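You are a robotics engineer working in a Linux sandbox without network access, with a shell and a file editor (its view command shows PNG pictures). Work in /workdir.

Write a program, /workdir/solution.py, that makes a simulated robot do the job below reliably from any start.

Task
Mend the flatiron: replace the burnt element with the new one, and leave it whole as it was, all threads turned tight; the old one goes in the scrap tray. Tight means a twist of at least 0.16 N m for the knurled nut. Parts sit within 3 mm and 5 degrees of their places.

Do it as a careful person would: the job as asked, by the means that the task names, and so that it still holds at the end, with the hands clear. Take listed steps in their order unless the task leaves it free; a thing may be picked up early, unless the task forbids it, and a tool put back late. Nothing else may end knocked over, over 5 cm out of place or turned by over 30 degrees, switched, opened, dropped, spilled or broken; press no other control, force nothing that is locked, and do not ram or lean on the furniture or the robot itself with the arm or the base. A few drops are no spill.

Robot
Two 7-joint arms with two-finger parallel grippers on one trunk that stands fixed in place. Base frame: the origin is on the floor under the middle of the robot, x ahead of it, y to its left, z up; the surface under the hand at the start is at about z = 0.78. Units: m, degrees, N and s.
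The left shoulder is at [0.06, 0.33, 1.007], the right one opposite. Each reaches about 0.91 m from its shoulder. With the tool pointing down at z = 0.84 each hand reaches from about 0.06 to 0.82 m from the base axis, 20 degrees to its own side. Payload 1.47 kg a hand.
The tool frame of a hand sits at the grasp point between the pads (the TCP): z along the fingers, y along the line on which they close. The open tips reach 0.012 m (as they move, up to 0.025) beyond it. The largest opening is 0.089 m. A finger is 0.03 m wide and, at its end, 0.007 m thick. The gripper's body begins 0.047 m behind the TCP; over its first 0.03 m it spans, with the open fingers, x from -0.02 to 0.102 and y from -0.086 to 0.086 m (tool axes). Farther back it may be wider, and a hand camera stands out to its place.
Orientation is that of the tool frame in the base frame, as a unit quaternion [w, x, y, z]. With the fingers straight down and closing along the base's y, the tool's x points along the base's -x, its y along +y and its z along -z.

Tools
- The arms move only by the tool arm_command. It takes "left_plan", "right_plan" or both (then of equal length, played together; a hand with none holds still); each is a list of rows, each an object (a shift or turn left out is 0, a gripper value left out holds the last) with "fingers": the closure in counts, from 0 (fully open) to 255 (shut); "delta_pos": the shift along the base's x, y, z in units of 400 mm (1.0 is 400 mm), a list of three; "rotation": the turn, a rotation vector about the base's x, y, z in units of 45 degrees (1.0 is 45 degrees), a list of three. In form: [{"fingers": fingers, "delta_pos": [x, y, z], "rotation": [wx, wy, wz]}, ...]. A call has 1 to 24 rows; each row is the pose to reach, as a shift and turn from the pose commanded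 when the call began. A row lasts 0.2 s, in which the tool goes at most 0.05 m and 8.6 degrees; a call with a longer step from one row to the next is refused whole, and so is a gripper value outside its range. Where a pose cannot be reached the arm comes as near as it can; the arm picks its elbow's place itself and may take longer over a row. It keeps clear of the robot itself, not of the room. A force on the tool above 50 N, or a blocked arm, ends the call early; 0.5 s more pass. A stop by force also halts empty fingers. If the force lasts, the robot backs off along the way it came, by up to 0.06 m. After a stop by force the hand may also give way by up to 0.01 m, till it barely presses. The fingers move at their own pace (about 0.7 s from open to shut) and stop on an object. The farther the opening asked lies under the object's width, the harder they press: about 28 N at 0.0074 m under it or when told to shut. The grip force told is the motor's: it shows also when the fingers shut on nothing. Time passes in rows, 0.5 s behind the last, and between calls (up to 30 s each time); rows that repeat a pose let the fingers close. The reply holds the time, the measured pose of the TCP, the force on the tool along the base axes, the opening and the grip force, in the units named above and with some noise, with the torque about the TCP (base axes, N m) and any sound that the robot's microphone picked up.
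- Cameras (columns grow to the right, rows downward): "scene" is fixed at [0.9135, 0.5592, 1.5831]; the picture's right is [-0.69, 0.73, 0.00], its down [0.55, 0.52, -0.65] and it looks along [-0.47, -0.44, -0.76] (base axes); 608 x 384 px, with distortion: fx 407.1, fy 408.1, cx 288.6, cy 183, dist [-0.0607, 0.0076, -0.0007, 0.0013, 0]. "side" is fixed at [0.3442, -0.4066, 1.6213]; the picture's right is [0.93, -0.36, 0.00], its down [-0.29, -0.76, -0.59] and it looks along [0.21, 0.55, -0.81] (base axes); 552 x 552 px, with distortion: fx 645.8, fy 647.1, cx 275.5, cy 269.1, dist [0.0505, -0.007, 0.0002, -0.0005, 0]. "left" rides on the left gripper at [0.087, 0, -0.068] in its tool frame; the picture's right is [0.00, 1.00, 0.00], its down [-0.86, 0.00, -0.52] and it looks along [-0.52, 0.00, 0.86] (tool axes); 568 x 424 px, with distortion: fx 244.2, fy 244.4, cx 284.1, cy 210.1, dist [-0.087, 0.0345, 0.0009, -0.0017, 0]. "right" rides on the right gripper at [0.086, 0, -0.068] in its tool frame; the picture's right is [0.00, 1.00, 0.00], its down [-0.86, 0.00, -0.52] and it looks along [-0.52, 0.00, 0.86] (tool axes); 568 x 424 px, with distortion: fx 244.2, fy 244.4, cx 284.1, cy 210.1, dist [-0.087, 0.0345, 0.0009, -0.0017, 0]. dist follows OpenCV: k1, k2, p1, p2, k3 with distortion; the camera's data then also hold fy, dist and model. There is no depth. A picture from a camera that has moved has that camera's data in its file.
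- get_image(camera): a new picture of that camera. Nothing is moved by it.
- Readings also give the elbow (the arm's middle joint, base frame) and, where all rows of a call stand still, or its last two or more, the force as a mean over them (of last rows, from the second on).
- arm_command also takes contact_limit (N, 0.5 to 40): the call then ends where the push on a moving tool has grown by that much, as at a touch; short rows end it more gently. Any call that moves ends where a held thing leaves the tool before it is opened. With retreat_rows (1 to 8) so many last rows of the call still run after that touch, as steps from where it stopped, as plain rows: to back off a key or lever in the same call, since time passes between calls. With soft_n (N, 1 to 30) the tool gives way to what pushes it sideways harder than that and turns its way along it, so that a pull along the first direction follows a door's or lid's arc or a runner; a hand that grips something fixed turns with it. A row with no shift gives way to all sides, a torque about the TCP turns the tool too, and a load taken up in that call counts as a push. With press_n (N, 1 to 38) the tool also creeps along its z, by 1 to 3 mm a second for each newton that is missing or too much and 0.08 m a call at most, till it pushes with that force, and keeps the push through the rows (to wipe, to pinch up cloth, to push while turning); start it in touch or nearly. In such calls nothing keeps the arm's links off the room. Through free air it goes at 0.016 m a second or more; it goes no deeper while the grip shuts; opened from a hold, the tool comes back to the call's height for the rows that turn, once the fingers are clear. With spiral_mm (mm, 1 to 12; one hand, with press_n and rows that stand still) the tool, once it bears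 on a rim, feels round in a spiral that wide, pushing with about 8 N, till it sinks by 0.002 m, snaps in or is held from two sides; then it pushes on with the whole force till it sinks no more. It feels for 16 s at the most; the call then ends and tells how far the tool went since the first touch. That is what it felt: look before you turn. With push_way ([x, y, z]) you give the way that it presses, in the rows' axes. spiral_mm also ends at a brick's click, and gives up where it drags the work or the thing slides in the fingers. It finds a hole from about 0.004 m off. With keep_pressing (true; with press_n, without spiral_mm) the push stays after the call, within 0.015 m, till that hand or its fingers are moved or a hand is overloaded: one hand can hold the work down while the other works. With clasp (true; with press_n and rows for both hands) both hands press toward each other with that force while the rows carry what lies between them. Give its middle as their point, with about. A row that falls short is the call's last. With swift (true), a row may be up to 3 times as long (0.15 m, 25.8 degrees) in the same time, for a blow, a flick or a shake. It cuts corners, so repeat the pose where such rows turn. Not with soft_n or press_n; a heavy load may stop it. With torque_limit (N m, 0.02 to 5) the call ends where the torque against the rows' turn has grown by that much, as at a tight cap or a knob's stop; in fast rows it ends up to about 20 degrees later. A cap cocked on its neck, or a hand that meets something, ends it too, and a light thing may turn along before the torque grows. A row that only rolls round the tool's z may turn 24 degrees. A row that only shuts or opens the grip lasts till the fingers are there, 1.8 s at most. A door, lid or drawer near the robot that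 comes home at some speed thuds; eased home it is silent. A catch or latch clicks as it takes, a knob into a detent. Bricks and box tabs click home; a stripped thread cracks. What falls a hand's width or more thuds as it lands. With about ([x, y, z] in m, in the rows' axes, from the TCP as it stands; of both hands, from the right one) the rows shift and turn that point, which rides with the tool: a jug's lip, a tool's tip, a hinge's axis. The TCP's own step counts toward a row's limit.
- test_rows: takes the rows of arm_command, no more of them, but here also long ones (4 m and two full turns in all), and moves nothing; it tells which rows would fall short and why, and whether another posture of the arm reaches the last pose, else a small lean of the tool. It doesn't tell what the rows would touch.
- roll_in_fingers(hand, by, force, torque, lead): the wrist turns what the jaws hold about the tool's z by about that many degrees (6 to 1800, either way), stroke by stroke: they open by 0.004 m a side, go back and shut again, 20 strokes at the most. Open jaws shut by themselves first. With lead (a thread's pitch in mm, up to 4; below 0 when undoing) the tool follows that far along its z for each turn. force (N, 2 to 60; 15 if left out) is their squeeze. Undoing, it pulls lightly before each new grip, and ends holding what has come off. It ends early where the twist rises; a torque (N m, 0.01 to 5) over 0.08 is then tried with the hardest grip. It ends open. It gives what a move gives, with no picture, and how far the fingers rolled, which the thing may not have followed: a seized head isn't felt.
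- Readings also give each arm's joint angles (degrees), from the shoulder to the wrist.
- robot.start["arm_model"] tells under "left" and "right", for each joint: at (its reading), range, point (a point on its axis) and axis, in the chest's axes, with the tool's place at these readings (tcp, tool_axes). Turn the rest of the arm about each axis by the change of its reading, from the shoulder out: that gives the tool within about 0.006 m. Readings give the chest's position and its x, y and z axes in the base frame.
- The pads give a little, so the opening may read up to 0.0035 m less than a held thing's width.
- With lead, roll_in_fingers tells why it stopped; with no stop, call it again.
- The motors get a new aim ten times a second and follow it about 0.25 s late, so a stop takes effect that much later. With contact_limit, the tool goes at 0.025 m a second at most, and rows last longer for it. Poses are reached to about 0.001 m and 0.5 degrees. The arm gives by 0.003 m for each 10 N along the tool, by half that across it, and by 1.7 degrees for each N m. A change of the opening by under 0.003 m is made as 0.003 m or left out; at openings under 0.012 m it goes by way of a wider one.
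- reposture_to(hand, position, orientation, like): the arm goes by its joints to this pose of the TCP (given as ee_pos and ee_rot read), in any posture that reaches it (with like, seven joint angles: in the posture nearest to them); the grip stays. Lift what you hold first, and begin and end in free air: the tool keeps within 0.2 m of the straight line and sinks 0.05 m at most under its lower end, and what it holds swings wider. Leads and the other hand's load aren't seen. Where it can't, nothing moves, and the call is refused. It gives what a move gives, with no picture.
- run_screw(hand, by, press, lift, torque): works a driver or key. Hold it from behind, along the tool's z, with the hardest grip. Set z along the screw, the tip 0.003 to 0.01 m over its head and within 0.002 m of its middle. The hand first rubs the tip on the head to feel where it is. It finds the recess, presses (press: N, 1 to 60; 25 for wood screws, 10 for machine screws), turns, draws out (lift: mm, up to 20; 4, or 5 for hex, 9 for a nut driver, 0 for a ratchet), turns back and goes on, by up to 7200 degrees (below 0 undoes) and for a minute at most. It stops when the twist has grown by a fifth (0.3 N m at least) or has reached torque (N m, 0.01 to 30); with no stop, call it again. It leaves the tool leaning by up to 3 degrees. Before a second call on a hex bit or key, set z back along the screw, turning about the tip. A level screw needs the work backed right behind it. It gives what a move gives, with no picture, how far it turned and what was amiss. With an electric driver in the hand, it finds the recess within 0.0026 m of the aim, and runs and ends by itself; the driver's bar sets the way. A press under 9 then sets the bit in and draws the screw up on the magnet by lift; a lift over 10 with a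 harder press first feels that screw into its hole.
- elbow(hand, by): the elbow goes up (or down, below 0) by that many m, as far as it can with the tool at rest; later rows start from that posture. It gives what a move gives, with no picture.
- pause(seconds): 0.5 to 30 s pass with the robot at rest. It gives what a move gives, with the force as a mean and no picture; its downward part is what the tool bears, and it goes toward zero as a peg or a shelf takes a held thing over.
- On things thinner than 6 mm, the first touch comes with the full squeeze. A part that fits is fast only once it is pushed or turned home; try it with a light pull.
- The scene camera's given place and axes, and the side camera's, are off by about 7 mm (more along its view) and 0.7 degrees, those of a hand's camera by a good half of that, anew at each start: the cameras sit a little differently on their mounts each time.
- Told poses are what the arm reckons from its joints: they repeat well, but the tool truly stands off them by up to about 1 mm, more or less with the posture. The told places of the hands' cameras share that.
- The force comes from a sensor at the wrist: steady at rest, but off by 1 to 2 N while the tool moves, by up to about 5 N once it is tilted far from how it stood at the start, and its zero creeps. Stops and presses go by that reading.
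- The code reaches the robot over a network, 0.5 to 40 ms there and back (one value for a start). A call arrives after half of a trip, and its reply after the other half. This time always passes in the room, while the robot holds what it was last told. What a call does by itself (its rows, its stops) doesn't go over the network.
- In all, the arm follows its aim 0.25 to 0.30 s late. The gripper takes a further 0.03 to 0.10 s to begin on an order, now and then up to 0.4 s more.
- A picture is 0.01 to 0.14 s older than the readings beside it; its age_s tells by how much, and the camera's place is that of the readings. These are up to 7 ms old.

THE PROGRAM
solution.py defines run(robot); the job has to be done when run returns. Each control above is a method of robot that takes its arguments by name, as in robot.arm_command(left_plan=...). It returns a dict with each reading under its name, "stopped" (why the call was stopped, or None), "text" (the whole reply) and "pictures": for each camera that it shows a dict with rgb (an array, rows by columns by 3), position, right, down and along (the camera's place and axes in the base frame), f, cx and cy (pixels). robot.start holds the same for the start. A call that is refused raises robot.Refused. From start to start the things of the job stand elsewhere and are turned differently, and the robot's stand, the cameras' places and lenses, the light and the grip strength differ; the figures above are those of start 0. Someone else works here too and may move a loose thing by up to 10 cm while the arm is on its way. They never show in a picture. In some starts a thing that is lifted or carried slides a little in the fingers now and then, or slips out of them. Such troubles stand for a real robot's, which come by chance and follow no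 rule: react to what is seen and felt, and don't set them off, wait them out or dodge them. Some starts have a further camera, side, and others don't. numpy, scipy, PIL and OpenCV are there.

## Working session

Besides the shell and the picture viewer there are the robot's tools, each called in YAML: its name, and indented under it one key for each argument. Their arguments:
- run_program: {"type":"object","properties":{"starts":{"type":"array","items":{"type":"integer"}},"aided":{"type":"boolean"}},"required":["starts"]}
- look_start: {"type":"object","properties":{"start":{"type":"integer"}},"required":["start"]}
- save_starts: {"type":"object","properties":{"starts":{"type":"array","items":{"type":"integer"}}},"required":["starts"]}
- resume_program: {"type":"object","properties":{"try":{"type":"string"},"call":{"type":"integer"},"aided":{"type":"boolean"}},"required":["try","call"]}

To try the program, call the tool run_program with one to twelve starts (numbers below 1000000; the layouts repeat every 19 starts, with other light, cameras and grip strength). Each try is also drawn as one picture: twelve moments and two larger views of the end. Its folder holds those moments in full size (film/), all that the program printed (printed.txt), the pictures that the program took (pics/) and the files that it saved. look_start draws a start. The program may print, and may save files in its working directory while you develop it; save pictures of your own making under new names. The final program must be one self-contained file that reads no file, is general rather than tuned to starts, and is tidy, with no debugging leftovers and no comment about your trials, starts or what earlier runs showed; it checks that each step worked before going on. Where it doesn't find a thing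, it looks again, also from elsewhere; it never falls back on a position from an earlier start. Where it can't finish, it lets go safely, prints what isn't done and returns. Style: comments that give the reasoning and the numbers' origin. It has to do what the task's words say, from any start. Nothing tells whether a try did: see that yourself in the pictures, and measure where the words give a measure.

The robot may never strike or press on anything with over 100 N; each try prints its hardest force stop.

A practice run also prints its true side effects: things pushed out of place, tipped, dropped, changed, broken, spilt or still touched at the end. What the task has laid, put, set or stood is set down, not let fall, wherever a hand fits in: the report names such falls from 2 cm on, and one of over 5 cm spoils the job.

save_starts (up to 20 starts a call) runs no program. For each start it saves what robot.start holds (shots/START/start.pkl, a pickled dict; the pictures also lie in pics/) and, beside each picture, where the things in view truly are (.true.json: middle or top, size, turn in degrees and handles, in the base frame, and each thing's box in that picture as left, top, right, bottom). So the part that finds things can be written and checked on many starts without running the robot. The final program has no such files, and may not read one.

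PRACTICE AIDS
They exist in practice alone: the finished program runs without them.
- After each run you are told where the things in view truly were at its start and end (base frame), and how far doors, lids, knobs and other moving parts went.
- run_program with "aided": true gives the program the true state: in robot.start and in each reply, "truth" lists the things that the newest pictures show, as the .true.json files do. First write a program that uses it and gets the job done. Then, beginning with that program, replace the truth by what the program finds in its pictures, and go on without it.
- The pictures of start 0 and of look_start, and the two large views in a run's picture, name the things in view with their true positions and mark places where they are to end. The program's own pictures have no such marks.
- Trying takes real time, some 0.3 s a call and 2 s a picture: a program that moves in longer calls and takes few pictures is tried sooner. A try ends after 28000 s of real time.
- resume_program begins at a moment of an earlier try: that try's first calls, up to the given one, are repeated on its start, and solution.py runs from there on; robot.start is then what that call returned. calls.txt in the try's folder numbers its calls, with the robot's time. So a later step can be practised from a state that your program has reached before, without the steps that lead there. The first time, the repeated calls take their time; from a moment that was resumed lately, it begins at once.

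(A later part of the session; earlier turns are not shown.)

```bash
cd /workdir && sed -n 1,400p src/g_job.py
```

```text
# ---------------------------------------------------------------- the job

CLEAR = CARRY + TIPS + 3 * MM        # the empty hand travels this high
HIGH = CLEAR + 35 * MM               # from here the finger tips pass the studs even in a sagging swing
GAPE = 55 * MM                       # 8 mm a side round the widest grip, the hood's dial
NUT_SEAT = 104 * MM
THREAD = 6.1 * MM                    # a nut's way from tight to free, at 1 mm a turn
STROKE = 2 * ROLL_END
LEAD = STROKE / 360 * MM
TIGHT = 0.2                          # N m: 0.16 is asked, and a reading is good to 0.04
AMPLY_TIGHT = 0.29                   # short of the 0.35 N m at which the pads slip

# Where holes are tried round the studs, nearest first: a honeycomb as fine as their play.
AIMS = sorted((np.array([i + j / 2, j * 0.866]) * 1.3 * MM for i in range(-2, 3) for j in range(-2, 3)
               if abs(i + j) <= 2), key=lambda aim: norm(aim * [1, 1.1]))

SURE, LIKELY = 0.5, 0.3              # scores of a fit: beyond doubt; enough if nothing fits better
UPRIGHT = (3, 3, 0.5, 0.5, 0.5, 3)   # doubts (see Thing) for what stands on a level top
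ASKEW = (6, 6, 8, 8, 6, 4)           # and for what may lie across something
IN_HAND = (3, 0.5, 3, 0.7, 4, 1)     # the pads centre a part, but let it slide and nod


def leaned(pose, pitch=0, roll=0):
    """A hand's pose leaned about the finger tips, and raised so that their corners go no lower."""
    lift = 11 * MM * abs(np.sin(np.radians(pitch)))
    return pose @ shift(0, 0, lift - TIPS) @ turn(roll * X) @ turn(pitch * Y) @ shift(0, 0, TIPS)


class Part(Thing):
    """Something to grip. In mm: its seat on the base (x, z), the TCP's place on it (x, z), its
    width there, how far above its underside the holes begin, and how far it droops when held.
    `lean` is the hand's pitch in that grip, and `weight` is in N."""

    def __init__(self, shape, seat, grip, width, hole_height=0, lean=0, droop=0, weight=1.5):
        super().__init__(shape, np.eye(4), UPRIGHT)
        self.seat = shift(seat[0] * MM, 0, seat[1] * MM)
        self.width, self.droop, self.weight = width * MM, droop * MM, weight
        self.holes = level([(x, 0) for x in ((0,) if shape is NUT else STUDS)], hole_height) * MM
        self.spot = None
        self.leans = []  # further grips that its spot has to leave room for
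        place = shift(grip[0] * MM, 0, grip[1] * MM)
        self.grip = self.usual = leaned(place, lean)
        # Further grips, for a part that lies awkwardly: turned, leaned, and for a nut also off the
        # pads' middle (mm, pitch). A lean of 60 degrees lets a thing on its side be set upright.
        ways = [(0, 0), (0, -15), (0, 15), (0, -30), (0, 30)]
        if shape is NUT:
            ways = [(0, 0), (7, 0), (0, -15), (7, 15), (5, -30), (5, -60)]
        yaws = range(0, 360, 15 if shape in (NUT, HOOD) else 180)
        self.grips = [self.usual] + [leaned(place @ turn(yaw * Z) @ shift(off * MM * X), pitch)
                                     for off, pitch in ways for yaw in yaws]
        if shape is HANDLE:  # by the front post, with one finger under the bar
            self.grips += [leaned(flat(50 * MM, 0, 35.5 * MM, yaw) @ shift(5 * MM * X), pitch)
                           for pitch in (-60, -70) for yaw in (90, -90)]

    @property
    def on_edge(self):
        return self.shape is NUT and tilt_of(self.pose) > 15

    def grips_as_it_lies(self):
        """A nut that leans or stands on its rim is taken like a flat one, across its level diameter."""
        if not self.on_edge:
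            return self.grips
        (x, y), low, _ = self.extent(self.pose)
        stand = flat(x, y, max(low, TABLE), np.degrees(np.arctan2(*self.pose[1::-1, 2])))
        return [inv(self.pose) @ stand @ grip for grip in self.grips if abs(grip[0, 1]) < 0.01]

    @property
    def carry_height(self):
        return CARRY + max(self.grip[2, 3], self.usual[2, 3]) + self.droop

    def hand_above(self, pose):
        """Where the hand carries the part, level, over this pose."""
        hand = turn(yaw_of(pose) * Z) @ self.grip
        hand[:3, 3] = *(pose @ self.grip)[:2, 3], self.carry_height
        return hand

    def lies_at(self, pose, within):
        return norm(carry(self.pose, self.holes) - carry(pose, self.holes)).max() < within


class Job:
    def __init__(self, robot):
        self.robot, self.hand = robot, Hand(robot, "left")
        self.nuts = [Part(NUT, (x, NUT_SEAT / MM), (0, 27.5), 25.4) for x in STUDS]
        for nut in self.nuts:
            nut.doubt = (3, 3, 0.5, 0.5, 0.5, 0)
        self.handle = Part(HANDLE, (0, 34), (0, 74), 23.9)
        self.hood = Part(HOOD, (0, 8), (0, 54), 37.2, hole_height=24)
        self.plate = Part(PLATE, (0, 10.5), (0, 34.5), 12.7, weight=5)
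        self.covers = [self.handle, self.hood, self.plate]
        # An element is held by its terminal block, so its nose droops. The wrist leans back, to
        # clear the rear stud; more for the burnt one, so that the arm reaches farther into the tray.
        self.burnt = Part(BURNT, (0, 8), (-79, 30), 34.1, lean=-18, droop=12)
        self.new = Part(NEW, (0, 8), (-81, 30), 34.1, lean=-5, droop=12)
        self.new.doubt = ASKEW
        self.iron = Part(BASE, (0, 0), (0, 108), 23.9)
        self.iron.doubt = (3, 3, 0.2, 0, 0, 2)
        self.mat, self.tray = (Thing(shape, np.eye(4), (5, 5, 0.2, 0, 0, 3)) for shape in (MAT, TRAY))
        self.stack, self.aside = [], [self.new]
        self.restack([self.burnt, self.plate, self.hood, self.handle, *self.nuts])
        self.held = self.hold = None  # the part in the hand, and its pose there
        self.table = None
        self.taken = []     # spots that proved not to be free
        self.blocked = []   # poses of the hand at which a grip failed
        self.moved = False  # whether anything has moved since the spots were planned
        self.sides = cycle((0, 30, -30))

    def restack(self, stack):
        """Note what is on the base now, and make the iron's model to match."""
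        self.aside = [part for part in dict.fromkeys(self.aside + self.stack) if part not in stack]
        self.stack = stack
        self.iron.shape = Shape("iron").add(BASE, np.eye(4))
        for part in stack[stack.index(self.hood) if self.hood in stack else 0:]:
            self.iron.shape.add(part.shape, part.seat)

    def unstack(self, part):
        self.restack([other for other in self.stack if other is not part])

    def seat_of(self, part):
        return self.iron.pose @ part.seat

    def around(self, thing):
        """The things that may hide some of this one."""
        return [other for other in (self.iron, *self.aside) if other is not thing]

    def credit(self, thing, pose):
        """How far a fit is believed. A loose part lies neither inside another thing nor in its place
        (several share one outline), nor in mid air; and look-alikes abound in the clutter."""
        if thing not in self.aside or thing is self.held:
            return 1
        middle, low, high = thing.extent(pose)
        top = np.r_[middle, high]
        if low > TABLE + 45 * MM and norm(middle - self.iron.pose[:2, 3]) > 0.1:
            return 0
        for other in self.around(thing) + self.stack:
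            if norm((pose - other.pose)[:3, 3]) < 22 * MM or other.hides([top], top + Z)[0]:
                return 0
        return 0.6 if self.table and middle[0] > self.table.back + 0.05 else 1

    # ---- looking

    def survey(self, turned=0):
        """Two views of the whole work area, from over the table's edge."""
        views = []
        for y in (0.42, 0.08):
            self.travel(flat(0.45, y, 1.10, 180 + turned))
            views.append(self.hand.look())
        return views

    def circle(self, point, rolls):
        """Views of a place from several sides, with the camera short of the clutter."""
        x, y, views = min(point[0], self.table.back - 0.08) if self.table else point[0], point[1], []
        for roll in rolls:
            self.travel(flat(x, y, 0.99, self.hand.bearing((x, y)) + roll), spare=0.04)
            views.append(self.hand.look())
        return views

    def match(self, thing, guesses, views, least, doubt=None, reach=4 * MM, seen=20):
        """Fit a thing from these guesses, and take the pose if its score and its count of edge
        points in view are at least these."""
        others, credit = self.around(thing), partial(self.credit, thing)
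        found = best_fit(thing.shape, guesses, doubt or thing.doubt, views, others, reach, credit)
        if self.table and thing in self.aside and thing is not self.held:
            # One view tells heights poorly. What lies nearly flat lies flat, on the table or the mat.
            ground = self.table.at(self.table.heights([self.mat]), found.pose[:3, 3])
            if found.score and tilt_of(found.pose) < 4 and found.pose[2, 3] < ground + 2.5 * MM:
                pose = flat(*found.pose[:2, 3], ground, yaw_of(found.pose))
                found = best_fit(thing.shape, [pose], (3, 3, 0, 0, 0, thing.doubt[5]), views, others, reach)
        if found.score < least or found.seen < seen:
            return False
        thing.pose = found.pose
        return True

    def scan(self, thing, views, area=WORK_AREA, least=LIKELY, loose=False):
        """Find a thing anywhere in an area of the table. A loose part may also lie on something
        flat, on the hood, on the handle's socket or bar, hang on the studs, lean, or have fallen over."""
        doubt, guesses = thing.doubt, [thing.pose]
        height = {self.iron: 4, self.tray: 0, self.mat: 0, self.new: 15}.get(thing, 2)
        lies = [(STILL, height)]  # tilt, and height above the table in mm
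        if loose:
            doubt = ASKEW[:5] + (4 * (thing.shape is not NUT),)
            guesses.append(at_height(thing.pose, SOLE + STUD_TIP - thing.holes[0, 2]))
            lies = [(STILL, z) for z in (2, 16, 38) + (76, 108) * (thing.shape is NUT)]
            if thing.shape in (NUT, HANDLE):
                lies += [(roll * X, 13) for roll in (-90, -45, 45, 90)]
            else:
                lies += [(way * tilt, z) for way in (-1, 1) for tilt, z in ((25 * X, 22), (20 * Y, 35))]
        for tilt, z in lies:
            shape = Shape(thing.shape.name).add(thing.shape, turn(tilt))
            yaws = [yaw_of(thing.pose)] if thing.shape is NUT and not tilt.any() else range(0, 360, 6)
            places = [place @ turn(tilt) for place in search(shape, views, area, TABLE + z * MM, 6, yaws)]
            guesses += sorted(places, key=lambda place: -self.credit(thing, place))[:3]
        return self.match(thing, guesses, views, least, doubt, 6 * MM)

    def guess_mount(self, views):
        """A first guess at the camera's offset on its mount, which may be more than a fit can reach.
        Each view alone shows the mat displaced by that offset, and the offset turns with the hand."""
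        area, yaw = square(self.mat.pose, 0.04), yaw_of(self.mat.pose)
        places = [best_fit(MAT, search(MAT, [view], area, TABLE, 2, yaw + np.arange(-4, 5, 2)), (8, 8, 8, 0, 0, 3),
                           [view], [self.iron], 8 * MM).pose[:3, 3] - TABLE * Z for view in views]
        rows = np.vstack([np.c_[X, Y, -view.told[:3, :3]] for view in views])
        x, y, *offset = np.linalg.lstsq(rows, np.hstack(places), rcond=None)[0]
        self.hand.lens.error, self.mat.pose = shift(offset), flat(x, y, TABLE, yaw)

    def calibrate(self):
        """Find the iron, and from it and its mat, seen from five sides, how the camera truly sits."""
        for turned in (0, 25, -20):
            self.hand.lens.error = np.eye(4)
            views = self.survey(turned)
            area = WORK_AREA
            for thing, z in ((self.iron, SOLE), (self.mat, TABLE)):
                guesses = search(thing.shape, views, area, z)
                rough = best_fit(thing.shape, guesses, (8, 8, 3, 0, 0, 4), views, reach=8 * MM).pose
                thing.pose = flat(*rough[:2, 3], z, yaw_of(rough))
                area = square(thing.pose, 0.04)  # the mat lies under the iron
            close = self.circle(self.iron.pose[:3, 3], (-90, 25, 140))
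            views += close
            mount = (3, 3, 5, 0.5, 0.5, 0.5)
            self.guess_mount(close)
            for _ in range(2):  # each fit holds to where it began, so a second one forgets the guess
                fit([self.mat], views, 10 * MM, [self.iron], mount, rounds=12)
            # The iron looks much alike either way round, so both ways are fitted to the end.
            area, yaws = square(self.iron.pose, 0.04), yaw_of(self.iron.pose) + np.arange(-12, 13, 3)
            ways = [best_fit(self.iron.shape, search(self.iron.shape, close, area, SOLE, 2, yaws + way),
                             self.iron.doubt, close, reach=3 * MM) for way in (0, 180)]
            self.iron.pose = max(ways, key=lambda way: way.score).pose
            fit([self.iron, self.mat], views, 2 * MM, lens_doubt=mount)
            if self.iron.score > LIKELY and self.mat.score > SURE:
                return views
        raise Trouble("the iron was not found")

    def discover_new(self, views):
        """Find the new element, and believe it only if close views agree; returns the views taken.

        It is pale and small from afar, so nearer views beside the iron are added one by one.
        It is sought about level with the iron, since the leaflet behind shows pictures of it."""
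        (x, y), nearer = self.mat.pose[:2, 3], []
        strip = (x - 0.2, x + 0.16, *WORK_AREA[2:])
        for beside, turned, least in ((0.3, 0, SURE), (0.4, 30, 0.4), (-0.3, -30, 0.4), (0.2, 15, LIKELY)):
            nearer += self.circle((x - 0.03, y + beside), [140 - turned])
            if self.scan(self.new, views + nearer, strip, 0.2, loose=True):
                place = min(self.new.pose[0, 3], x + 0.08), self.new.pose[1, 3]
                close = self.circle(place, np.array([140, -70]) + turned)
                if self.match(self.new, [self.new.pose], close, least, reach=6 * MM, seen=200):
                    return nearer + close
        raise Trouble("the new element was not found")

    def hunt(self, thing):
        """Look for a thing that is not where it was: near there first, then everywhere, and each
        time from other sides."""
        side, loose = next(self.sides), thing in self.aside
        views = self.circle(thing.pose[:3, 3], np.array([-110, 10, 130]) + side)
        misled = len(self.blocked) > 1  # grips have failed there: it may be something else that looks like it
        if not misled and self.scan(thing, views, square(thing.pose, 0.14), SURE, loose):
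            return
        if not self.scan(thing, views + self.survey(side), WORK_AREA, LIKELY, loose):
            raise Trouble(f"the {thing.shape.name} was not found")

    def viewpoint(self, thing):
        """From above its grip; for what has none in reach, with the camera looking outward."""
        if isinstance(thing, Part):
            pose = thing.pose @ (self.choose_grip(thing) if thing in self.aside else thing.usual)
            pose = flat(*pose[:2, 3], CLEAR, yaw_of(pose))
            if self.hand.spare(pose) > -0.04:
                return pose
        return flat(*thing.pose[:2, 3], 0.99, self.hand.bearing(thing.pose[:3, 3]) + 140)

    def find(self, thing):
        """Go over a thing and take its pose afresh, since anything may have been moved."""
        if thing in self.stack:
            thing = self.iron
        before = thing.pose
        for _ in range(4):
            start = thing.pose
            self.travel(self.viewpoint(thing))
            views = [self.hand.look()]
            if not (self.match(thing, [start], views, SURE) or self.scan(thing, views, square(start, 0.12))):
                self.hunt(thing)
                if thing in self.aside:  # it may have fallen over, which a single view does not show
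                    break
            elif thing.off(start) < 15 * MM:
                break
        else:
            raise Trouble(f"the {thing.shape.name} could not be made out")
        for part in self.stack:
            part.pose = self.seat_of(part)
        if thing.off(before) > 15 * MM:
            self.moved, self.taken = True, []
            if thing is self.iron:
                self.scan(self.mat, views, square(self.mat.pose, 0.12))

    def measure_hold(self):
        """Find how the held part sits in the fingers; returns the view, or None if it can't be told."""
        part, view = self.held, self.hand.look()
        part.pose = view.hand @ self.hold
        doubt = {NUT: (3, 0.5, 3, 0.3, 3, 0), HOOD: (2, 0.5, 3, 0.7, 4, 4)}.get(part.shape, IN_HAND)
        if not self.match(part, [part.pose], [view], 0.3, doubt):
            return None
        self.hold = inv(view.hand) @ part.pose
        return view

    # ---- moving parts

    def travel(self, target, spare=SPARE):
        """Go to a pose above the studs, or as near to it as the arm reaches."""
        hand = self.hand
        target = hand.nearest(target, spare)
        offset, spin = step_between(hand.aim, target)
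        if self.held in (self.new, self.burnt):
            sides = [hand.roll_at(pose) + hand.bearing(pose[:3, 3]) > 0 for pose in (hand.aim, target)]
            if sides[0] != sides[1] and norm(spin) > 20:
                # The long nose swings out toward the clutter at the back, so turn near the table's edge.
                x, y, z = (hand.aim + target)[:3, 3] / 2
                hand.steer(shift(min(x, self.table.back - 0.19), y, z) @ turn_of(self.held.grip))
        elif not self.held and (norm(offset) > 0.06 or norm(spin) > 20):
            if hand.aim[2, 3] < HIGH - 2 * MM:
                hand.slide(hand.nearest(at_height(hand.aim, HIGH)))
            hand.swing(hand.nearest(at_height(target, max(HIGH, target[2, 3]))))
        offset, spin = step_between(hand.aim, target)
        if norm(offset) > 0.3 * MM or norm(spin) > 0.3:
            hand.steer(target)

    def descend(self, pose, within=2.5 * MM, touch=4):
        """Come down to a pose, feeling all the way; tells whether the hand got there."""
        hand = self.hand
        straight_down = norm((hand.aim - pose)[:2, 3]) < 4 * MM
        if straight_down or hand.slide(hand.nearest(stepped(pose, 0.03 * Z), 0), touch):
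            hand.slide(pose, touch)
        return norm((hand.pose - pose)[:3, 3]) < within

    def choose_grip(self, part):
        """The handiest grip for a part as it lies: in reach, clear of the things about it, best
        also of whatever else is on the table, and unlike those that have failed."""
        table, grips = self.table, part.grips_as_it_lies()
        poses = part.pose @ np.array(grips)
        things = [*self.around(part), self.tray]
        farthest = np.array([carry(pose, UNDERSIDE)[:, 0].max() for pose in poses])
        cost = (np.linspace(0, 1, len(poses))
                + 0.5 * self.hand.strained(poses)
                + 1 * ~table.clears(poses, table.hindrances(things))
                + 20 * np.clip(farthest - table.back - 0.06, 0, 0.1)
                + 4 * ~table.clears(poses, table.heights(things, 2.5 * MM))
                + 8 * ~self.hand.reaches(shift(0, 0, 0.03) @ poses)
                + 16 * (poses[:, 2, 2] < 0.4))
        # Any but the usual grip means setting the part down in between, and only a nut needs little room.
        cost[0] -= 1 if part.shape is NUT else 6
        for failed in self.blocked:
            cost += 4 * (norm(np.array([carry(pose - failed, UNDERSIDE[::20]) for pose in poses])).mean(1) < 0.02)
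        return grips[cost.argmin()]

    def grasp(self, part, pose):
        """Come down on a part and shut the fingers."""
        loose_nut = part.shape is NUT and part in self.aside  # may be taken higher up, beside something low
        if self.descend(pose, (8 if part.on_edge else 4.5 if loose_nut else 2.5) * MM):
            self.hand.fingers(0)
            if abs(self.hand.opening - part.width) < 3 * MM:
                self.blocked = []
                return
        self.blocked.append(pose)
        raise Trouble("the fingers did not get round it")

    def release(self):
        """Open the fingers and rise to where the hand clears the studs."""
        hand, part = self.hand, self.held
        self.held, hand.empty = None, -np.inf
        if part:
            part.pose, part.grip = hand.pose @ self.hold, part.usual
        if abs(hand.opening - GAPE) > 3 * MM:
            hand.fingers(GAPE)
        if part and tilt_of(hand.aim) > 45:  # a finger may be under the handle's bar
            hand.slide(hand.aim @ shift(0, 0, 0.04))
        self.lift(CLEAR)

    def lift(self, height):
        """Rise to a height; slowly near the studs, where a part may jam and lift the iron."""
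        hand = self.hand
        if height - hand.aim[2, 3] < 2 * MM:
            return
        at_studs = norm((hand.pose - self.iron.pose)[:2, 3]) < 0.1
        free = height if at_studs else min(height, hand.aim[2, 3] + 0.03)
        for _ in range(6):
            if hand.slide(at_height(hand.aim, free), self.held and self.held.weight + 5):
                break
            hand.rise(-3 * MM, touch=3)  # ease off, so that the next pull is reckoned from nothing again
        else:
            hand.sink(TABLE, 4)
            raise Slipped("it jammed on the way up, and was put back")
        if height - hand.aim[2, 3] > 2 * MM:
            hand.slide(hand.nearest(at_height(hand.aim, height)))

    def pick(self, part):
        seated = part.lies_at(self.seat_of(part), 1 * MM)
        grip = part.usual if seated else self.choose_grip(part)
        if seated and part in self.nuts:
            self.unscrew(part)
        else:
            self.travel(at_height(part.pose @ grip, CLEAR))
            self.grasp(part, part.pose @ grip)
        if part.on_edge:  # set down with the hand leaned over halfway, it falls flat
```

```bash
cd /workdir && sed -n 400,800p src/g_job.py; cat dev/t16.py; cat dev/layout_runs.txt
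```

```text
        if part.on_edge:  # set down with the hand leaned over halfway, it falls flat
            grip = leaned(part.usual, -50 if abs(grip[2, 2]) < 0.65 else 0)
        self.held, self.hold, part.grip = part, inv(grip), grip
        self.hand.empty = part.width - 5 * MM
        self.unstack(part)
        self.lift(part.carry_height)

    def bring_over(self, goal, place):
        """Carry the held part over its place (a function) at a thing that may be moved meanwhile."""
        for _ in range(3):
            self.travel(self.held.hand_above(place()))
            self.hand.raise_elbow()
            view, before = self.measure_hold(), goal.pose
            if view is None:
                raise Trouble("it hangs too crookedly in the fingers")
            in_sight = goal.edges(view, self.around(goal))[4].sum() > 40
            if in_sight and not self.match(goal, [before], [view], 0.3):
                self.scan(goal, [view], square(before, 0.12))
            if goal.off(before) < 8 * MM:  # half hidden, it is not measured better than before
                goal.pose = before
                return place()
            self.moved = True
        raise Trouble(f"the {goal.shape.name} does not stay put")

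    def lay(self, pose, ground, leeway=6 * MM):
        """Set the held part down at a pose and let go once it rests, unless something is in the way."""
        hand, part, target = self.hand, self.held, pose @ inv(self.hold)
        if self.descend(stepped(target, 5 * MM * Z)):
            hand.sink(target[2, 3] - 8 * MM, 3, step=2 * MM)
        if (hand.pose - target)[2, 3] > leeway:
            self.lift(part.carry_height)
            return False
        self.release()
        part.pose = flat(*part.pose[:2, 3], ground, yaw_of(part.pose))  # it has settled flat
        return True

    def park(self, part):
        unplanned = part.leans or part.grip is not part.usual or part in (self.burnt, self.new)
        for attempt in range(5):
            if attempt or unplanned or self.moved:
                try:
                    self.plan()
                except Trouble:
                    if part.spot is None:  # otherwise its old spot is still the best there is
                        raise
            self.travel(part.hand_above(part.spot))
            if part.grip is part.usual:
                self.measure_hold()
            if self.lay(part.spot, TABLE, part.droop + (6 + 4 * attempt) * MM):  # it may hang lower than thought
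                return
            self.taken.append(Thing(part.shape, part.spot))
        raise Trouble("no free spot was found for it")

    def parked(self, part):
        return part in self.aside and part.lies_at(part.spot, 12 * MM)

    def scrap_pose(self):
        """The burnt element in the tray, heel toward the arm, tipped sideways if the reach needs it."""
        for tip in sorted(range(-24, 25, 3), key=abs):
            height = (4 + 47 * abs(np.sin(np.radians(tip)))) * MM  # the tray's floor; half the element's width
            for end in (0, 180):
                pose = self.tray.pose @ flat(0, 0, height, end) @ turn(tip * X)
                nose_out = pose[:2, 0] @ (pose[:2, 3] - self.hand.shoulder[:2]) > 0
                if nose_out and self.hand.spare(stepped(pose, 0.03 * Z) @ self.burnt.grip) > SPARE:
                    return pose
        raise Trouble("the scrap tray is out of reach")

    def scrap(self, part):
        part.spot = self.bring_over(self.tray, self.scrap_pose)
        if not self.lay(part.spot, TABLE + 4 * MM):
            raise Trouble("something is in the way")

    def scrapped(self, part):
        x, y, z = carry(inv(self.tray.pose) @ part.pose, [8 * MM, 0, 0])
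        return part in self.aside and abs(x) < 0.035 and abs(y) < 0.03 and z < 0.014

    def mount(self, part):
        """Thread the held part onto the studs and lower it to its seat.

        The holes leave 1 mm of play. A miss holds the hand up, or makes the part nod in the
        fingers; then it is measured anew and tried a little to one side."""
        hand, seat = self.hand, self.bring_over(self.iron, partial(self.seat_of, part))
        entry = STUD_TIP - part.holes[0, 2] - part.seat[2, 3]
        depth = 9 * MM if part in self.nuts else 5 * MM  # a nut's chamfer takes in 3 mm of a near miss
        push = 3 if part is self.new else 5

        def height(above_seat):
            return (seat @ inv(self.hold))[2, 3] + above_seat

        for aim in AIMS:
            holes = carry(self.hold, part.holes)
            hand.settle(seat @ shift(*aim, entry + 4 * MM) @ inv(self.hold), touch=3)
            hand.sink(height(entry - depth), push, step=2 * MM)
            if hand.pose[2, 3] < height(entry - 0.55 * depth):
                self.measure_hold()
                if (carry(self.hold, part.holes) - holes)[:, 2].max() < 2.5 * MM:
                    break
            self.lift(height(entry + 5 * MM))
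            self.measure_hold()
        else:
            raise Trouble("its holes did not find the studs")
        if entry > 10 * MM:
            hand.sink(height(5 * MM), 6)
        if hand.pose[2, 3] < height(8 * MM):
            hand.sink(height(-6 * MM), 4, step=2 * MM)
        if part in self.nuts and hand.pose[2, 3] < height(-3.5 * MM):
            self.turn_over(part)
            raise Trouble("it slid past the thread, and has been turned over")
        if abs(hand.pose[2, 3] - height(0)) > 3.5 * MM:
            raise Trouble("it did not come to rest on its seat")
        self.release()
        part.pose = seat
        self.restack(self.stack + [part])

    def mounted(self, part):
        return part in self.stack

    def draw_in(self, part, needed):
        """Shift a part toward the shoulder, if the hand poses `needed` for it are out of reach."""
        hand = self.hand
        way = max(((hand.nearest(pose, SPARE + 3 * MM) - pose)[:3, 3] for pose in needed), key=norm)
        if min(hand.spare(pose) for pose in needed) >= SPARE:
            return False
        leans = sorted(np.ndindex(13, 7), key=lambda k: abs(k[0] - 6) + 3 * abs(k[1] - 3))
        grips = [leaned(part.pose @ part.grip, 5 * (i - 6), 5 * (j - 3)) for i, j in leans]
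        grip = next((pose for pose in grips if hand.spare(pose @ shift(0, 0, 0.03)) >= SPARE), None)
        if grip is None:
            raise Trouble(f"the {part.shape.name} is out of reach")
        self.travel(at_height(grip, CLEAR))
        self.grasp(part, grip)
        hand.rise(8 * MM, step=2 * MM)
        hand.slide(stepped(hand.aim, way), step=5 * MM)
        hand.slide(stepped(grip, way - 2 * MM * Z), step=2 * MM)
        part.pose, self.moved = stepped(part.pose, way), True
        self.release()
        return True

    def bring_iron_near(self):
        for _ in range(3):
            self.find(self.iron)
            if not self.draw_in(self.iron, [part.hand_above(part.pose) for part in self.stack]):
                return
        raise Trouble("the iron is out of reach")

    def transfer(self, part, put, arrived, goal=None):
        """Find, take and put a part, till a fresh look shows that it has arrived."""
        mishap = None
        for _ in range(10):
            try:
                self.free_hand()
                seat, fell = self.seat_of(part), isinstance(mishap, Slipped)
                if fell and part.lies_at(at_height(seat, part.pose[2, 3]), 15 * MM):
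                    part.pose = seat  # it has most likely slid down the studs: the fingers will tell
                else:
                    lost, mishap = mishap and part in self.aside, None
                    if lost:
                        self.hunt(part)
                    if goal:
                        self.find(goal)
                    if not lost and (goal is not self.iron or part in self.aside):
                        self.find(part)
                    if arrived(part) and not fell:  # what fell into place is still set down properly
                        return
                    level_part = part in self.aside and part not in self.nuts and tilt_of(part.pose) < 30
                    if level_part and self.draw_in(part, [stepped(part.pose @ part.usual, 0.03 * Z)]):
                        continue
                self.pick(part)
                (put if part.grip is part.usual else self.park)(part)
                mishap = None
            except Trouble as trouble:
                print(f"{part.shape.name}: {trouble}")
                mishap = trouble
                if isinstance(trouble, Slipped):
                    self.unstack(part)
                    self.release()
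        raise Trouble(f"the {part.shape.name} could not be put in its place")

    def free_hand(self):
        """Start afresh after a failed step: whatever is still held goes back to its spot."""
        if self.held:
            self.lift(self.held.carry_height)
            self.park(self.held)
        self.release()

    # ---- the nuts

    def take_nut(self, nut, roll):
        """Grip a nut on its stud, with the wrist at this roll."""
        place = self.seat_of(nut)[:3, 3]
        nut.pose = flat(*place, self.hand.bearing(place) + roll)
        self.travel(at_height(nut.pose, CLEAR))
        self.grasp(nut, nut.pose @ nut.grip)

    def unscrew(self, nut):
        """Turn it off stroke by stroke, following the thread, till a light pull lifts it."""
        hand = self.hand
        self.take_nut(nut, -ROLL_END)
        binds = False
        for _ in range(13):
            if binds or nut.seat[2, 3] >= NUT_SEAT + THREAD:
                start = hand.aim
                if hand.rise(10 * MM, touch=6, step=2 * MM):
                    nut.seat[2, 3] = NUT_SEAT + THREAD
                    return
                hand.slide(start)
            back = -ROLL_END - hand.roll_at(hand.aim)
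            if back < -10:
                hand.roll(back, nut.width + 7 * MM)
            # Only a tight nut gets the full twist: one that binds farther up would turn the iron.
            limit = {"torque_limit": 0.12} if nut.seat[2, 3] > NUT_SEAT else {}
            binds = not hand.roll(STROKE, 0, LEAD * Z, **limit)
            nut.seat[2, 3] = min(nut.seat[2, 3] + LEAD * (not binds), NUT_SEAT + THREAD)
        raise Trouble("it does not come off")

    def turn_over(self, nut):
        """A nut that has fallen may lie upside down. It looks the same, but does not take the thread.
        It is set down and rolled over in two goes of 80 degrees: onto its rim, then onto its other face."""
        hand = self.hand
        back, forth = nut.leans = [leaned(nut.usual @ shift(10 * MM * X), pitch) for pitch in (-60, 20)]
        self.lift(nut.carry_height)
        self.park(nut)
        self.travel(at_height(nut.pose @ back, CLEAR))
        for _ in range(2):
            self.grasp(nut, nut.pose @ back)
            hand.rise(0.02)
            hand.slide(stepped(nut.pose @ forth, 0.02 * Z), touch=10)
            hand.raise_elbow()
            hand.sink(TABLE, 3, step=2 * MM)
            hand.fingers(GAPE)
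            hand.rise(0.035)
            hand.slide(stepped(nut.pose @ back, 0.035 * Z), touch=10)
        self.release()

    def screw_on(self, nut):
        """Run a nut down till the twist rises, then turn it tight. Tells whether it is home."""
        hand = self.hand
        self.take_nut(nut, ROLL_END)
        for _ in range(12):
            sink = min(LEAD, nut.seat[2, 3] - NUT_SEAT)
            free = hand.roll(-STROKE, 0, -sink * Z, torque_limit=0.1)
            nut.seat[2, 3] -= sink
            if not free:
                return nut.seat[2, 3] < NUT_SEAT + 1.5 * MM and self.tighten(nut)
            hand.roll(STROKE, nut.width + 7 * MM)
        return False

    def tighten(self, nut):
        """Turn in small steps, reading the twist at rest, till one reading is ample or several are
        enough. The twist dips where the pads ride over a knurl, and then rises again."""
        hand, twists = self.hand, []
        nut.seat[2, 3] = NUT_SEAT
        hand.roll(-60 - hand.roll_at(hand.pose), nut.width + 7 * MM)
        zero = hand.twist
        hand.fingers(0)
        hand.rise(-2 * MM)  # bears down with some 6 N, so that the iron does not turn on its mat
        for _ in range(25):
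            hand.roll(-4, 0, pace=2)
            twists.append(hand.twist - zero)
            if twists[-1] >= AMPLY_TIGHT or sum(twist >= TIGHT for twist in twists) == 4:
                return True
        return False

    def fasten(self, nut):
        for _ in range(3):
            self.transfer(nut, self.mount, self.mounted, self.iron)
            try:
                if self.screw_on(nut):
                    self.release()
                    return
            except Trouble as trouble:
                print(f"nut: {trouble}")
            self.transfer(nut, self.park, self.parked)
        raise Trouble("a nut could not be turned tight")

    # ---- the steps

    def prepare(self):
        """Clear the right hand away, find everything, and choose a spot for each part."""
        idle = Hand(self.robot, "right")
        idle.slide(stepped(idle.pose, np.array([0.30, -0.42, 1.12]) - idle.pose[:3, 3]))
        self.hand.fingers(0)
        views = self.calibrate()
        if not (self.scan(self.tray, views[:2]) or self.scan(self.tray, self.survey(25))):
            raise Trouble("the scrap tray was not found")
        views += self.discover_new(views[:2])
        self.new.spot = self.new.pose
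        self.table = Table(views, self.mat, self.tray, self.new)
        self.release()
        self.bring_iron_near()
        self.plan()

    def plan(self):
        """Choose a spot for the held part, and for each that has yet to come off the iron."""
        lying = [part for part in self.aside if part is not self.held]
        stripping = self.burnt in self.stack
        parts = [part for part in (self.burnt, self.new, self.hood, self.plate, self.handle, *self.nuts)
                 if part is self.held or (stripping and part in self.stack[1:])]
        needed = [self.seat_of(part) @ part.grip for part in (self.burnt, self.new)]
        needed += [part.pose @ part.grip for part in lying if part is not self.burnt]
        needed += [self.scrap_pose() @ self.burnt.grip] * stripping
        things = [self.mat, self.iron, self.tray, *lying, *self.taken]
        for part, spot in zip(parts, self.table.plan(parts, self.hand, things, self.iron.pose, needed)):
            part.spot = spot
        self.moved = False

    def steps(self):
        def step(verb, part, *how):
            return f"{verb} the {part.shape.name}", partial(self.transfer, part, *how)

        return [("finding the things", self.prepare),
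                *[step("taking off", part, self.park, self.parked) for part in self.nuts + self.covers],
                step("scrapping", self.burnt, self.scrap, self.scrapped, self.tray),
                *[step("fitting", part, self.mount, self.mounted, self.iron)
                  for part in [self.new] + self.covers[::-1]],
                *[("screwing a nut on", partial(self.fasten, nut)) for nut in self.nuts]]

    def withdraw(self):
        """Set down what is held, or at the worst lower it where it is, and take the hand away."""
        try:
            self.free_hand()
        except Trouble:
            with suppress(Trouble):
                self.hand.rise(-0.2, touch=4)
            self.release()
        self.travel(flat(0.40, 0.36, 1.10, 0))


def run(robot):
    job = Job(robot)
    steps = job.steps()
    try:
        while steps:
            steps[0][1]()
            steps.pop(0)
        print("The flatiron is mended, and the burnt element is in the scrap tray.")
    except (Trouble, robot.Refused) as trouble:
        print(f"Stopped: {trouble}. Not done: {', '.join(name for name, _ in steps)}.")
    with suppress(Trouble, robot.Refused):
        job.withdraw()
# plans for logged runs, drawn
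exec(open('/workdir/dev/t14.py').read().split("if __name__")[0])
ims=[]
for run in sys.argv[1:]:
    class R: start=pickle.load(open('/workdir/runs/010_start1/start.pkl','rb'))
    L=open('/workdir/runs/%s/log.txt'%run).read(); n=int(re.findall(r'look (\d+)',L[:L.index('PLAN')])[-1]); k=int(re.findall(r'look (\d+)',L[:L.index('RELEASE')])[-1])
    j=Job(R); V=[lv(run,i) for i in range(1,k+1)]; last=lv(run,n+os.path.exists('runs/%s/v%03d.pkl'%(run,n+1)))
    for v in V: v.lens.error=last.lens.error
    T=[u for v in V for u in v.truth]
    for t,nm in((j.mat,'mat'),(j.tray,'scrap tray')):
        u=[u for u in T if nm in u['name'] and 'centre' in u][0]; t.pose=flat(*u['centre'][:2],TABLE,u['yaw'])
    j.new.pose=[t.pose for t in last.aside if t.shape is NEW][0]; j.table=tb=Table(V,j.mat,j.tray,j.new); j.iron.pose=last.d['iron']
    args=[]; sp=tb.spots; tb.spots=lambda *a:(args.append(a[4:]),sp(*a))[1]; c=time.process_time(); j.plan()
    things=[j.mat,j.iron,j.tray,j.new]; H=tb.hindrances(things); P=j.nuts+j.covers
    print(run,'L%d'%(int(run.split('start')[1])%19),'pass',np.round(np.array(args[-1])*1000),'cpu %.0f'%(time.process_time()-c),'clear',[int(tb.clears(p.spot@p.usual,H)) for p in P],'edge',[int(1000*min(c[:,0].min()-tb.front,tb.left-c[:,1].max())) for p in P for c in [carry(p.spot,p.shape.corners)]],flush=True)
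    im=np.dstack([tb.bare*np.uint8(200)]*3); im[tb.heights(things)>TABLE]=(200,100,0); im[tb.heights([Thing(p.shape,p.spot) for p in P])>TABLE]=(0,0,255)
    for p in P:
        for c in tb.cells(carry(p.spot@p.usual,UNDERSIDE[UNDERSIDE[:,2]<0])): im[c[0],c[1]]=(0,160,0)
    cv2.line(im,(0,int((tb.front-tb.xs[0])/tb.CELL)),(999,int((tb.front-tb.xs[0])/tb.CELL)),(0,255,255),1); cv2.line(im,(int((tb.left-tb.ys[0])/tb.CELL),0),(int((tb.left-tb.ys[0])/tb.CELL),999),(0,255,255),1); k=int((tb.front-tb.xs[0])/tb.CELL); im=np.vstack([im,im*0])[k-15:k+125].copy(); cv2.putText(im,str(int(run.split('start')[1])%19),(3,135),0,.6,(255,255,255),2); ims.append(im)
while len(ims)%4: ims.append(ims[0]*0)
cv2.imwrite('/workdir/v/a.png',np.vstack([np.hstack(ims[i:i+4]) for i in range(0,len(ims),4)]))
027_start3002
027_start1027
027_start1028
027_start3005
028_start3025
030_start3026
030_start3027
030_start3028
030_start3029
030_start3030
030_start2005
030_start3032
030_start3033
030_start3034
030_start3035
030_start3036
028_start3018
027_start3000
027_start3001
```

```bash
cd /workdir && time python3 dev/t16.py $(cat dev/layout_runs.txt) && cat dev/t22.py; nproc
```

```text
027_start3002 L0 pass [ 8. -8.  0.] cpu 7 clear [1, 1, 1, 1, 1] edge [94, 214, 42, -11, -12]
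027_start1027 L1 pass [10. -8.  0.] cpu 3 clear [1, 1, 1, 1, 1] edge [212, 84, 34, 2, 9]
027_start1028 L2 pass [10. -8.  0.] cpu 3 clear [1, 1, 1, 1, 1] edge [132, 109, 62, 8, 13]
027_start3005 L3 pass [10. -8.  0.] cpu 3 clear [1, 1, 1, 1, 1] edge [239, 209, 92, 3, 0]
028_start3025 L4 pass [   6.   -8. 1000.] cpu 5 clear [1, 1, 1, 1, 1] edge [234, 182, 24, -20, -11]
030_start3026 L5 pass [10. -8.  0.] cpu 3 clear [0, 0, 1, 1, 1] edge [242, 107, 195, 17, 1]
030_start3027 L6 pass [10. -8.  0.] cpu 3 clear [1, 1, 1, 1, 1] edge [142, 52, 14, 1, 0]
030_start3028 L7 pass [10. -8.  0.] cpu 5 clear [1, 1, 1, 1, 1] edge [122, 129, 186, 15, 3]
030_start3029 L8 pass [ 8. -8.  0.] cpu 6 clear [1, 1, 1, 1, 1] edge [212, 42, 17, 17, -11]
030_start3030 L9 pass [10. -8.  0.] cpu 5 clear [1, 1, 1, 1, 1] edge [209, 59, 192, 14, 8]
030_start2005 L10 pass [   6.   -8. 1000.] cpu 3 clear [1, 1, 1, 1, 1] edge [34, 14, 80, -26, -17]
030_start3032 L11 pass [10. -8.  0.] cpu 4 clear [1, 1, 1, 1, 1] edge [97, 239, 194, 7, 177]
030_start3033 L12 pass [ 8. -8.  0.] cpu 4 clear [1, 1, 1, 1, 1] edge [232, 217, 102, 0, 0]
030_start3034 L13 pass [ 8. -8.  0.] cpu 3 clear [1, 1, 1, 1, 1] edge [214, 109, 33, -3, -1]
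030_start3035 L14 pass [ 8. -8.  0.] cpu 4 clear [1, 1, 1, 1, 1] edge [232, 127, 92, -14, 21]
030_start3036 L15 pass [ 8. -8.  0.] cpu 6 clear [1, 1, 1, 1, 1] edge [42, 27, 126, -4, -7]
028_start3018 L16 pass [ 8. -8.  0.] cpu 9 clear [1, 1, 1, 1, 1] edge [204, 92, 203, -9, -4]
027_start3000 L17 pass [ 8. -8.  0.] cpu 3 clear [1, 1, 1, 1, 1] edge [87, 169, 90, -6, -14]
027_start3001 L18 pass [ 8. -8.  0.] cpu 7 clear [1, 1, 1, 1, 1] edge [189, 182, 203, -5, -4]
# planner variants, offline
exec(open('/workdir/dev/t14.py').read().split("if __name__")[0])
def setup(run):
    class R: start=pickle.load(open('/workdir/runs/010_start1/start.pkl','rb'))
    L=open('/workdir/runs/%s/log.txt'%run).read(); n=int(re.findall(r'look (\d+)',L[:L.index('PLAN')])[-1]); k=int(re.findall(r'look (\d+)',L[:L.index('RELEASE')])[-1])
    j=Job(R); V=[lv(run,i) for i in range(1,k+1)]; last=lv(run,n+os.path.exists('runs/%s/v%03d.pkl'%(run,n+1)))
    for v in V: v.lens.error=last.lens.error
    T=[u for v in V for u in v.truth]
    for t,nm in((j.mat,'mat'),(j.tray,'scrap tray')):
        u=[u for u in T if nm in u['name'] and 'centre' in u][0]; t.pose=flat(*u['centre'][:2],TABLE,u['yaw'])
    j.new.pose=[t.pose for t in last.aside if t.shape is NEW][0]; j.table=Table(V,j.mat,j.tray,j.new); j.iron.pose=last.d['iron']
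    return j
def edges(j): tb=j.table; return [int(1000*min(c[:,0].min()-tb.front,tb.left-c[:,1].max())) for p in j.nuts+j.covers for c in [carry(p.spot,p.shape.corners)]]
if __name__=='__main__':
  for run in sys.argv[1:]:
    j=setup(run); tb=j.table; sp=tb.spots; pl=tb.plan; o='L%2d'%(int(run.split('start')[1])%19)
    for g,first in ((5,0),(5,1)):
        args=[]
        def spots(part,hand,things,home,gap,*a):
            args.append((gap,*a)); return sp(part,hand,things,home,min(gap,g*MM) if part.shape in (NUT,HANDLE) else gap,*a)
        def plan(parts,*a):
            order=[2,0,1,3,4] if first else range(5); r=pl([parts[k] for k in order],*a); return [r[list(order).index(k)] for k in range(5)]
        tb.spots,tb.plan=spots,plan; c=time.process_time()
        try: j.plan(); o+=' | g%d s%d %s'%(args[-1][0]*1000,args[-1][2],edges(j))
        except Trouble: o+=' | none'
    print(o,flush=True)
2
real	1m34.422s
user	1m34.402s
sys	0m0.427s
```

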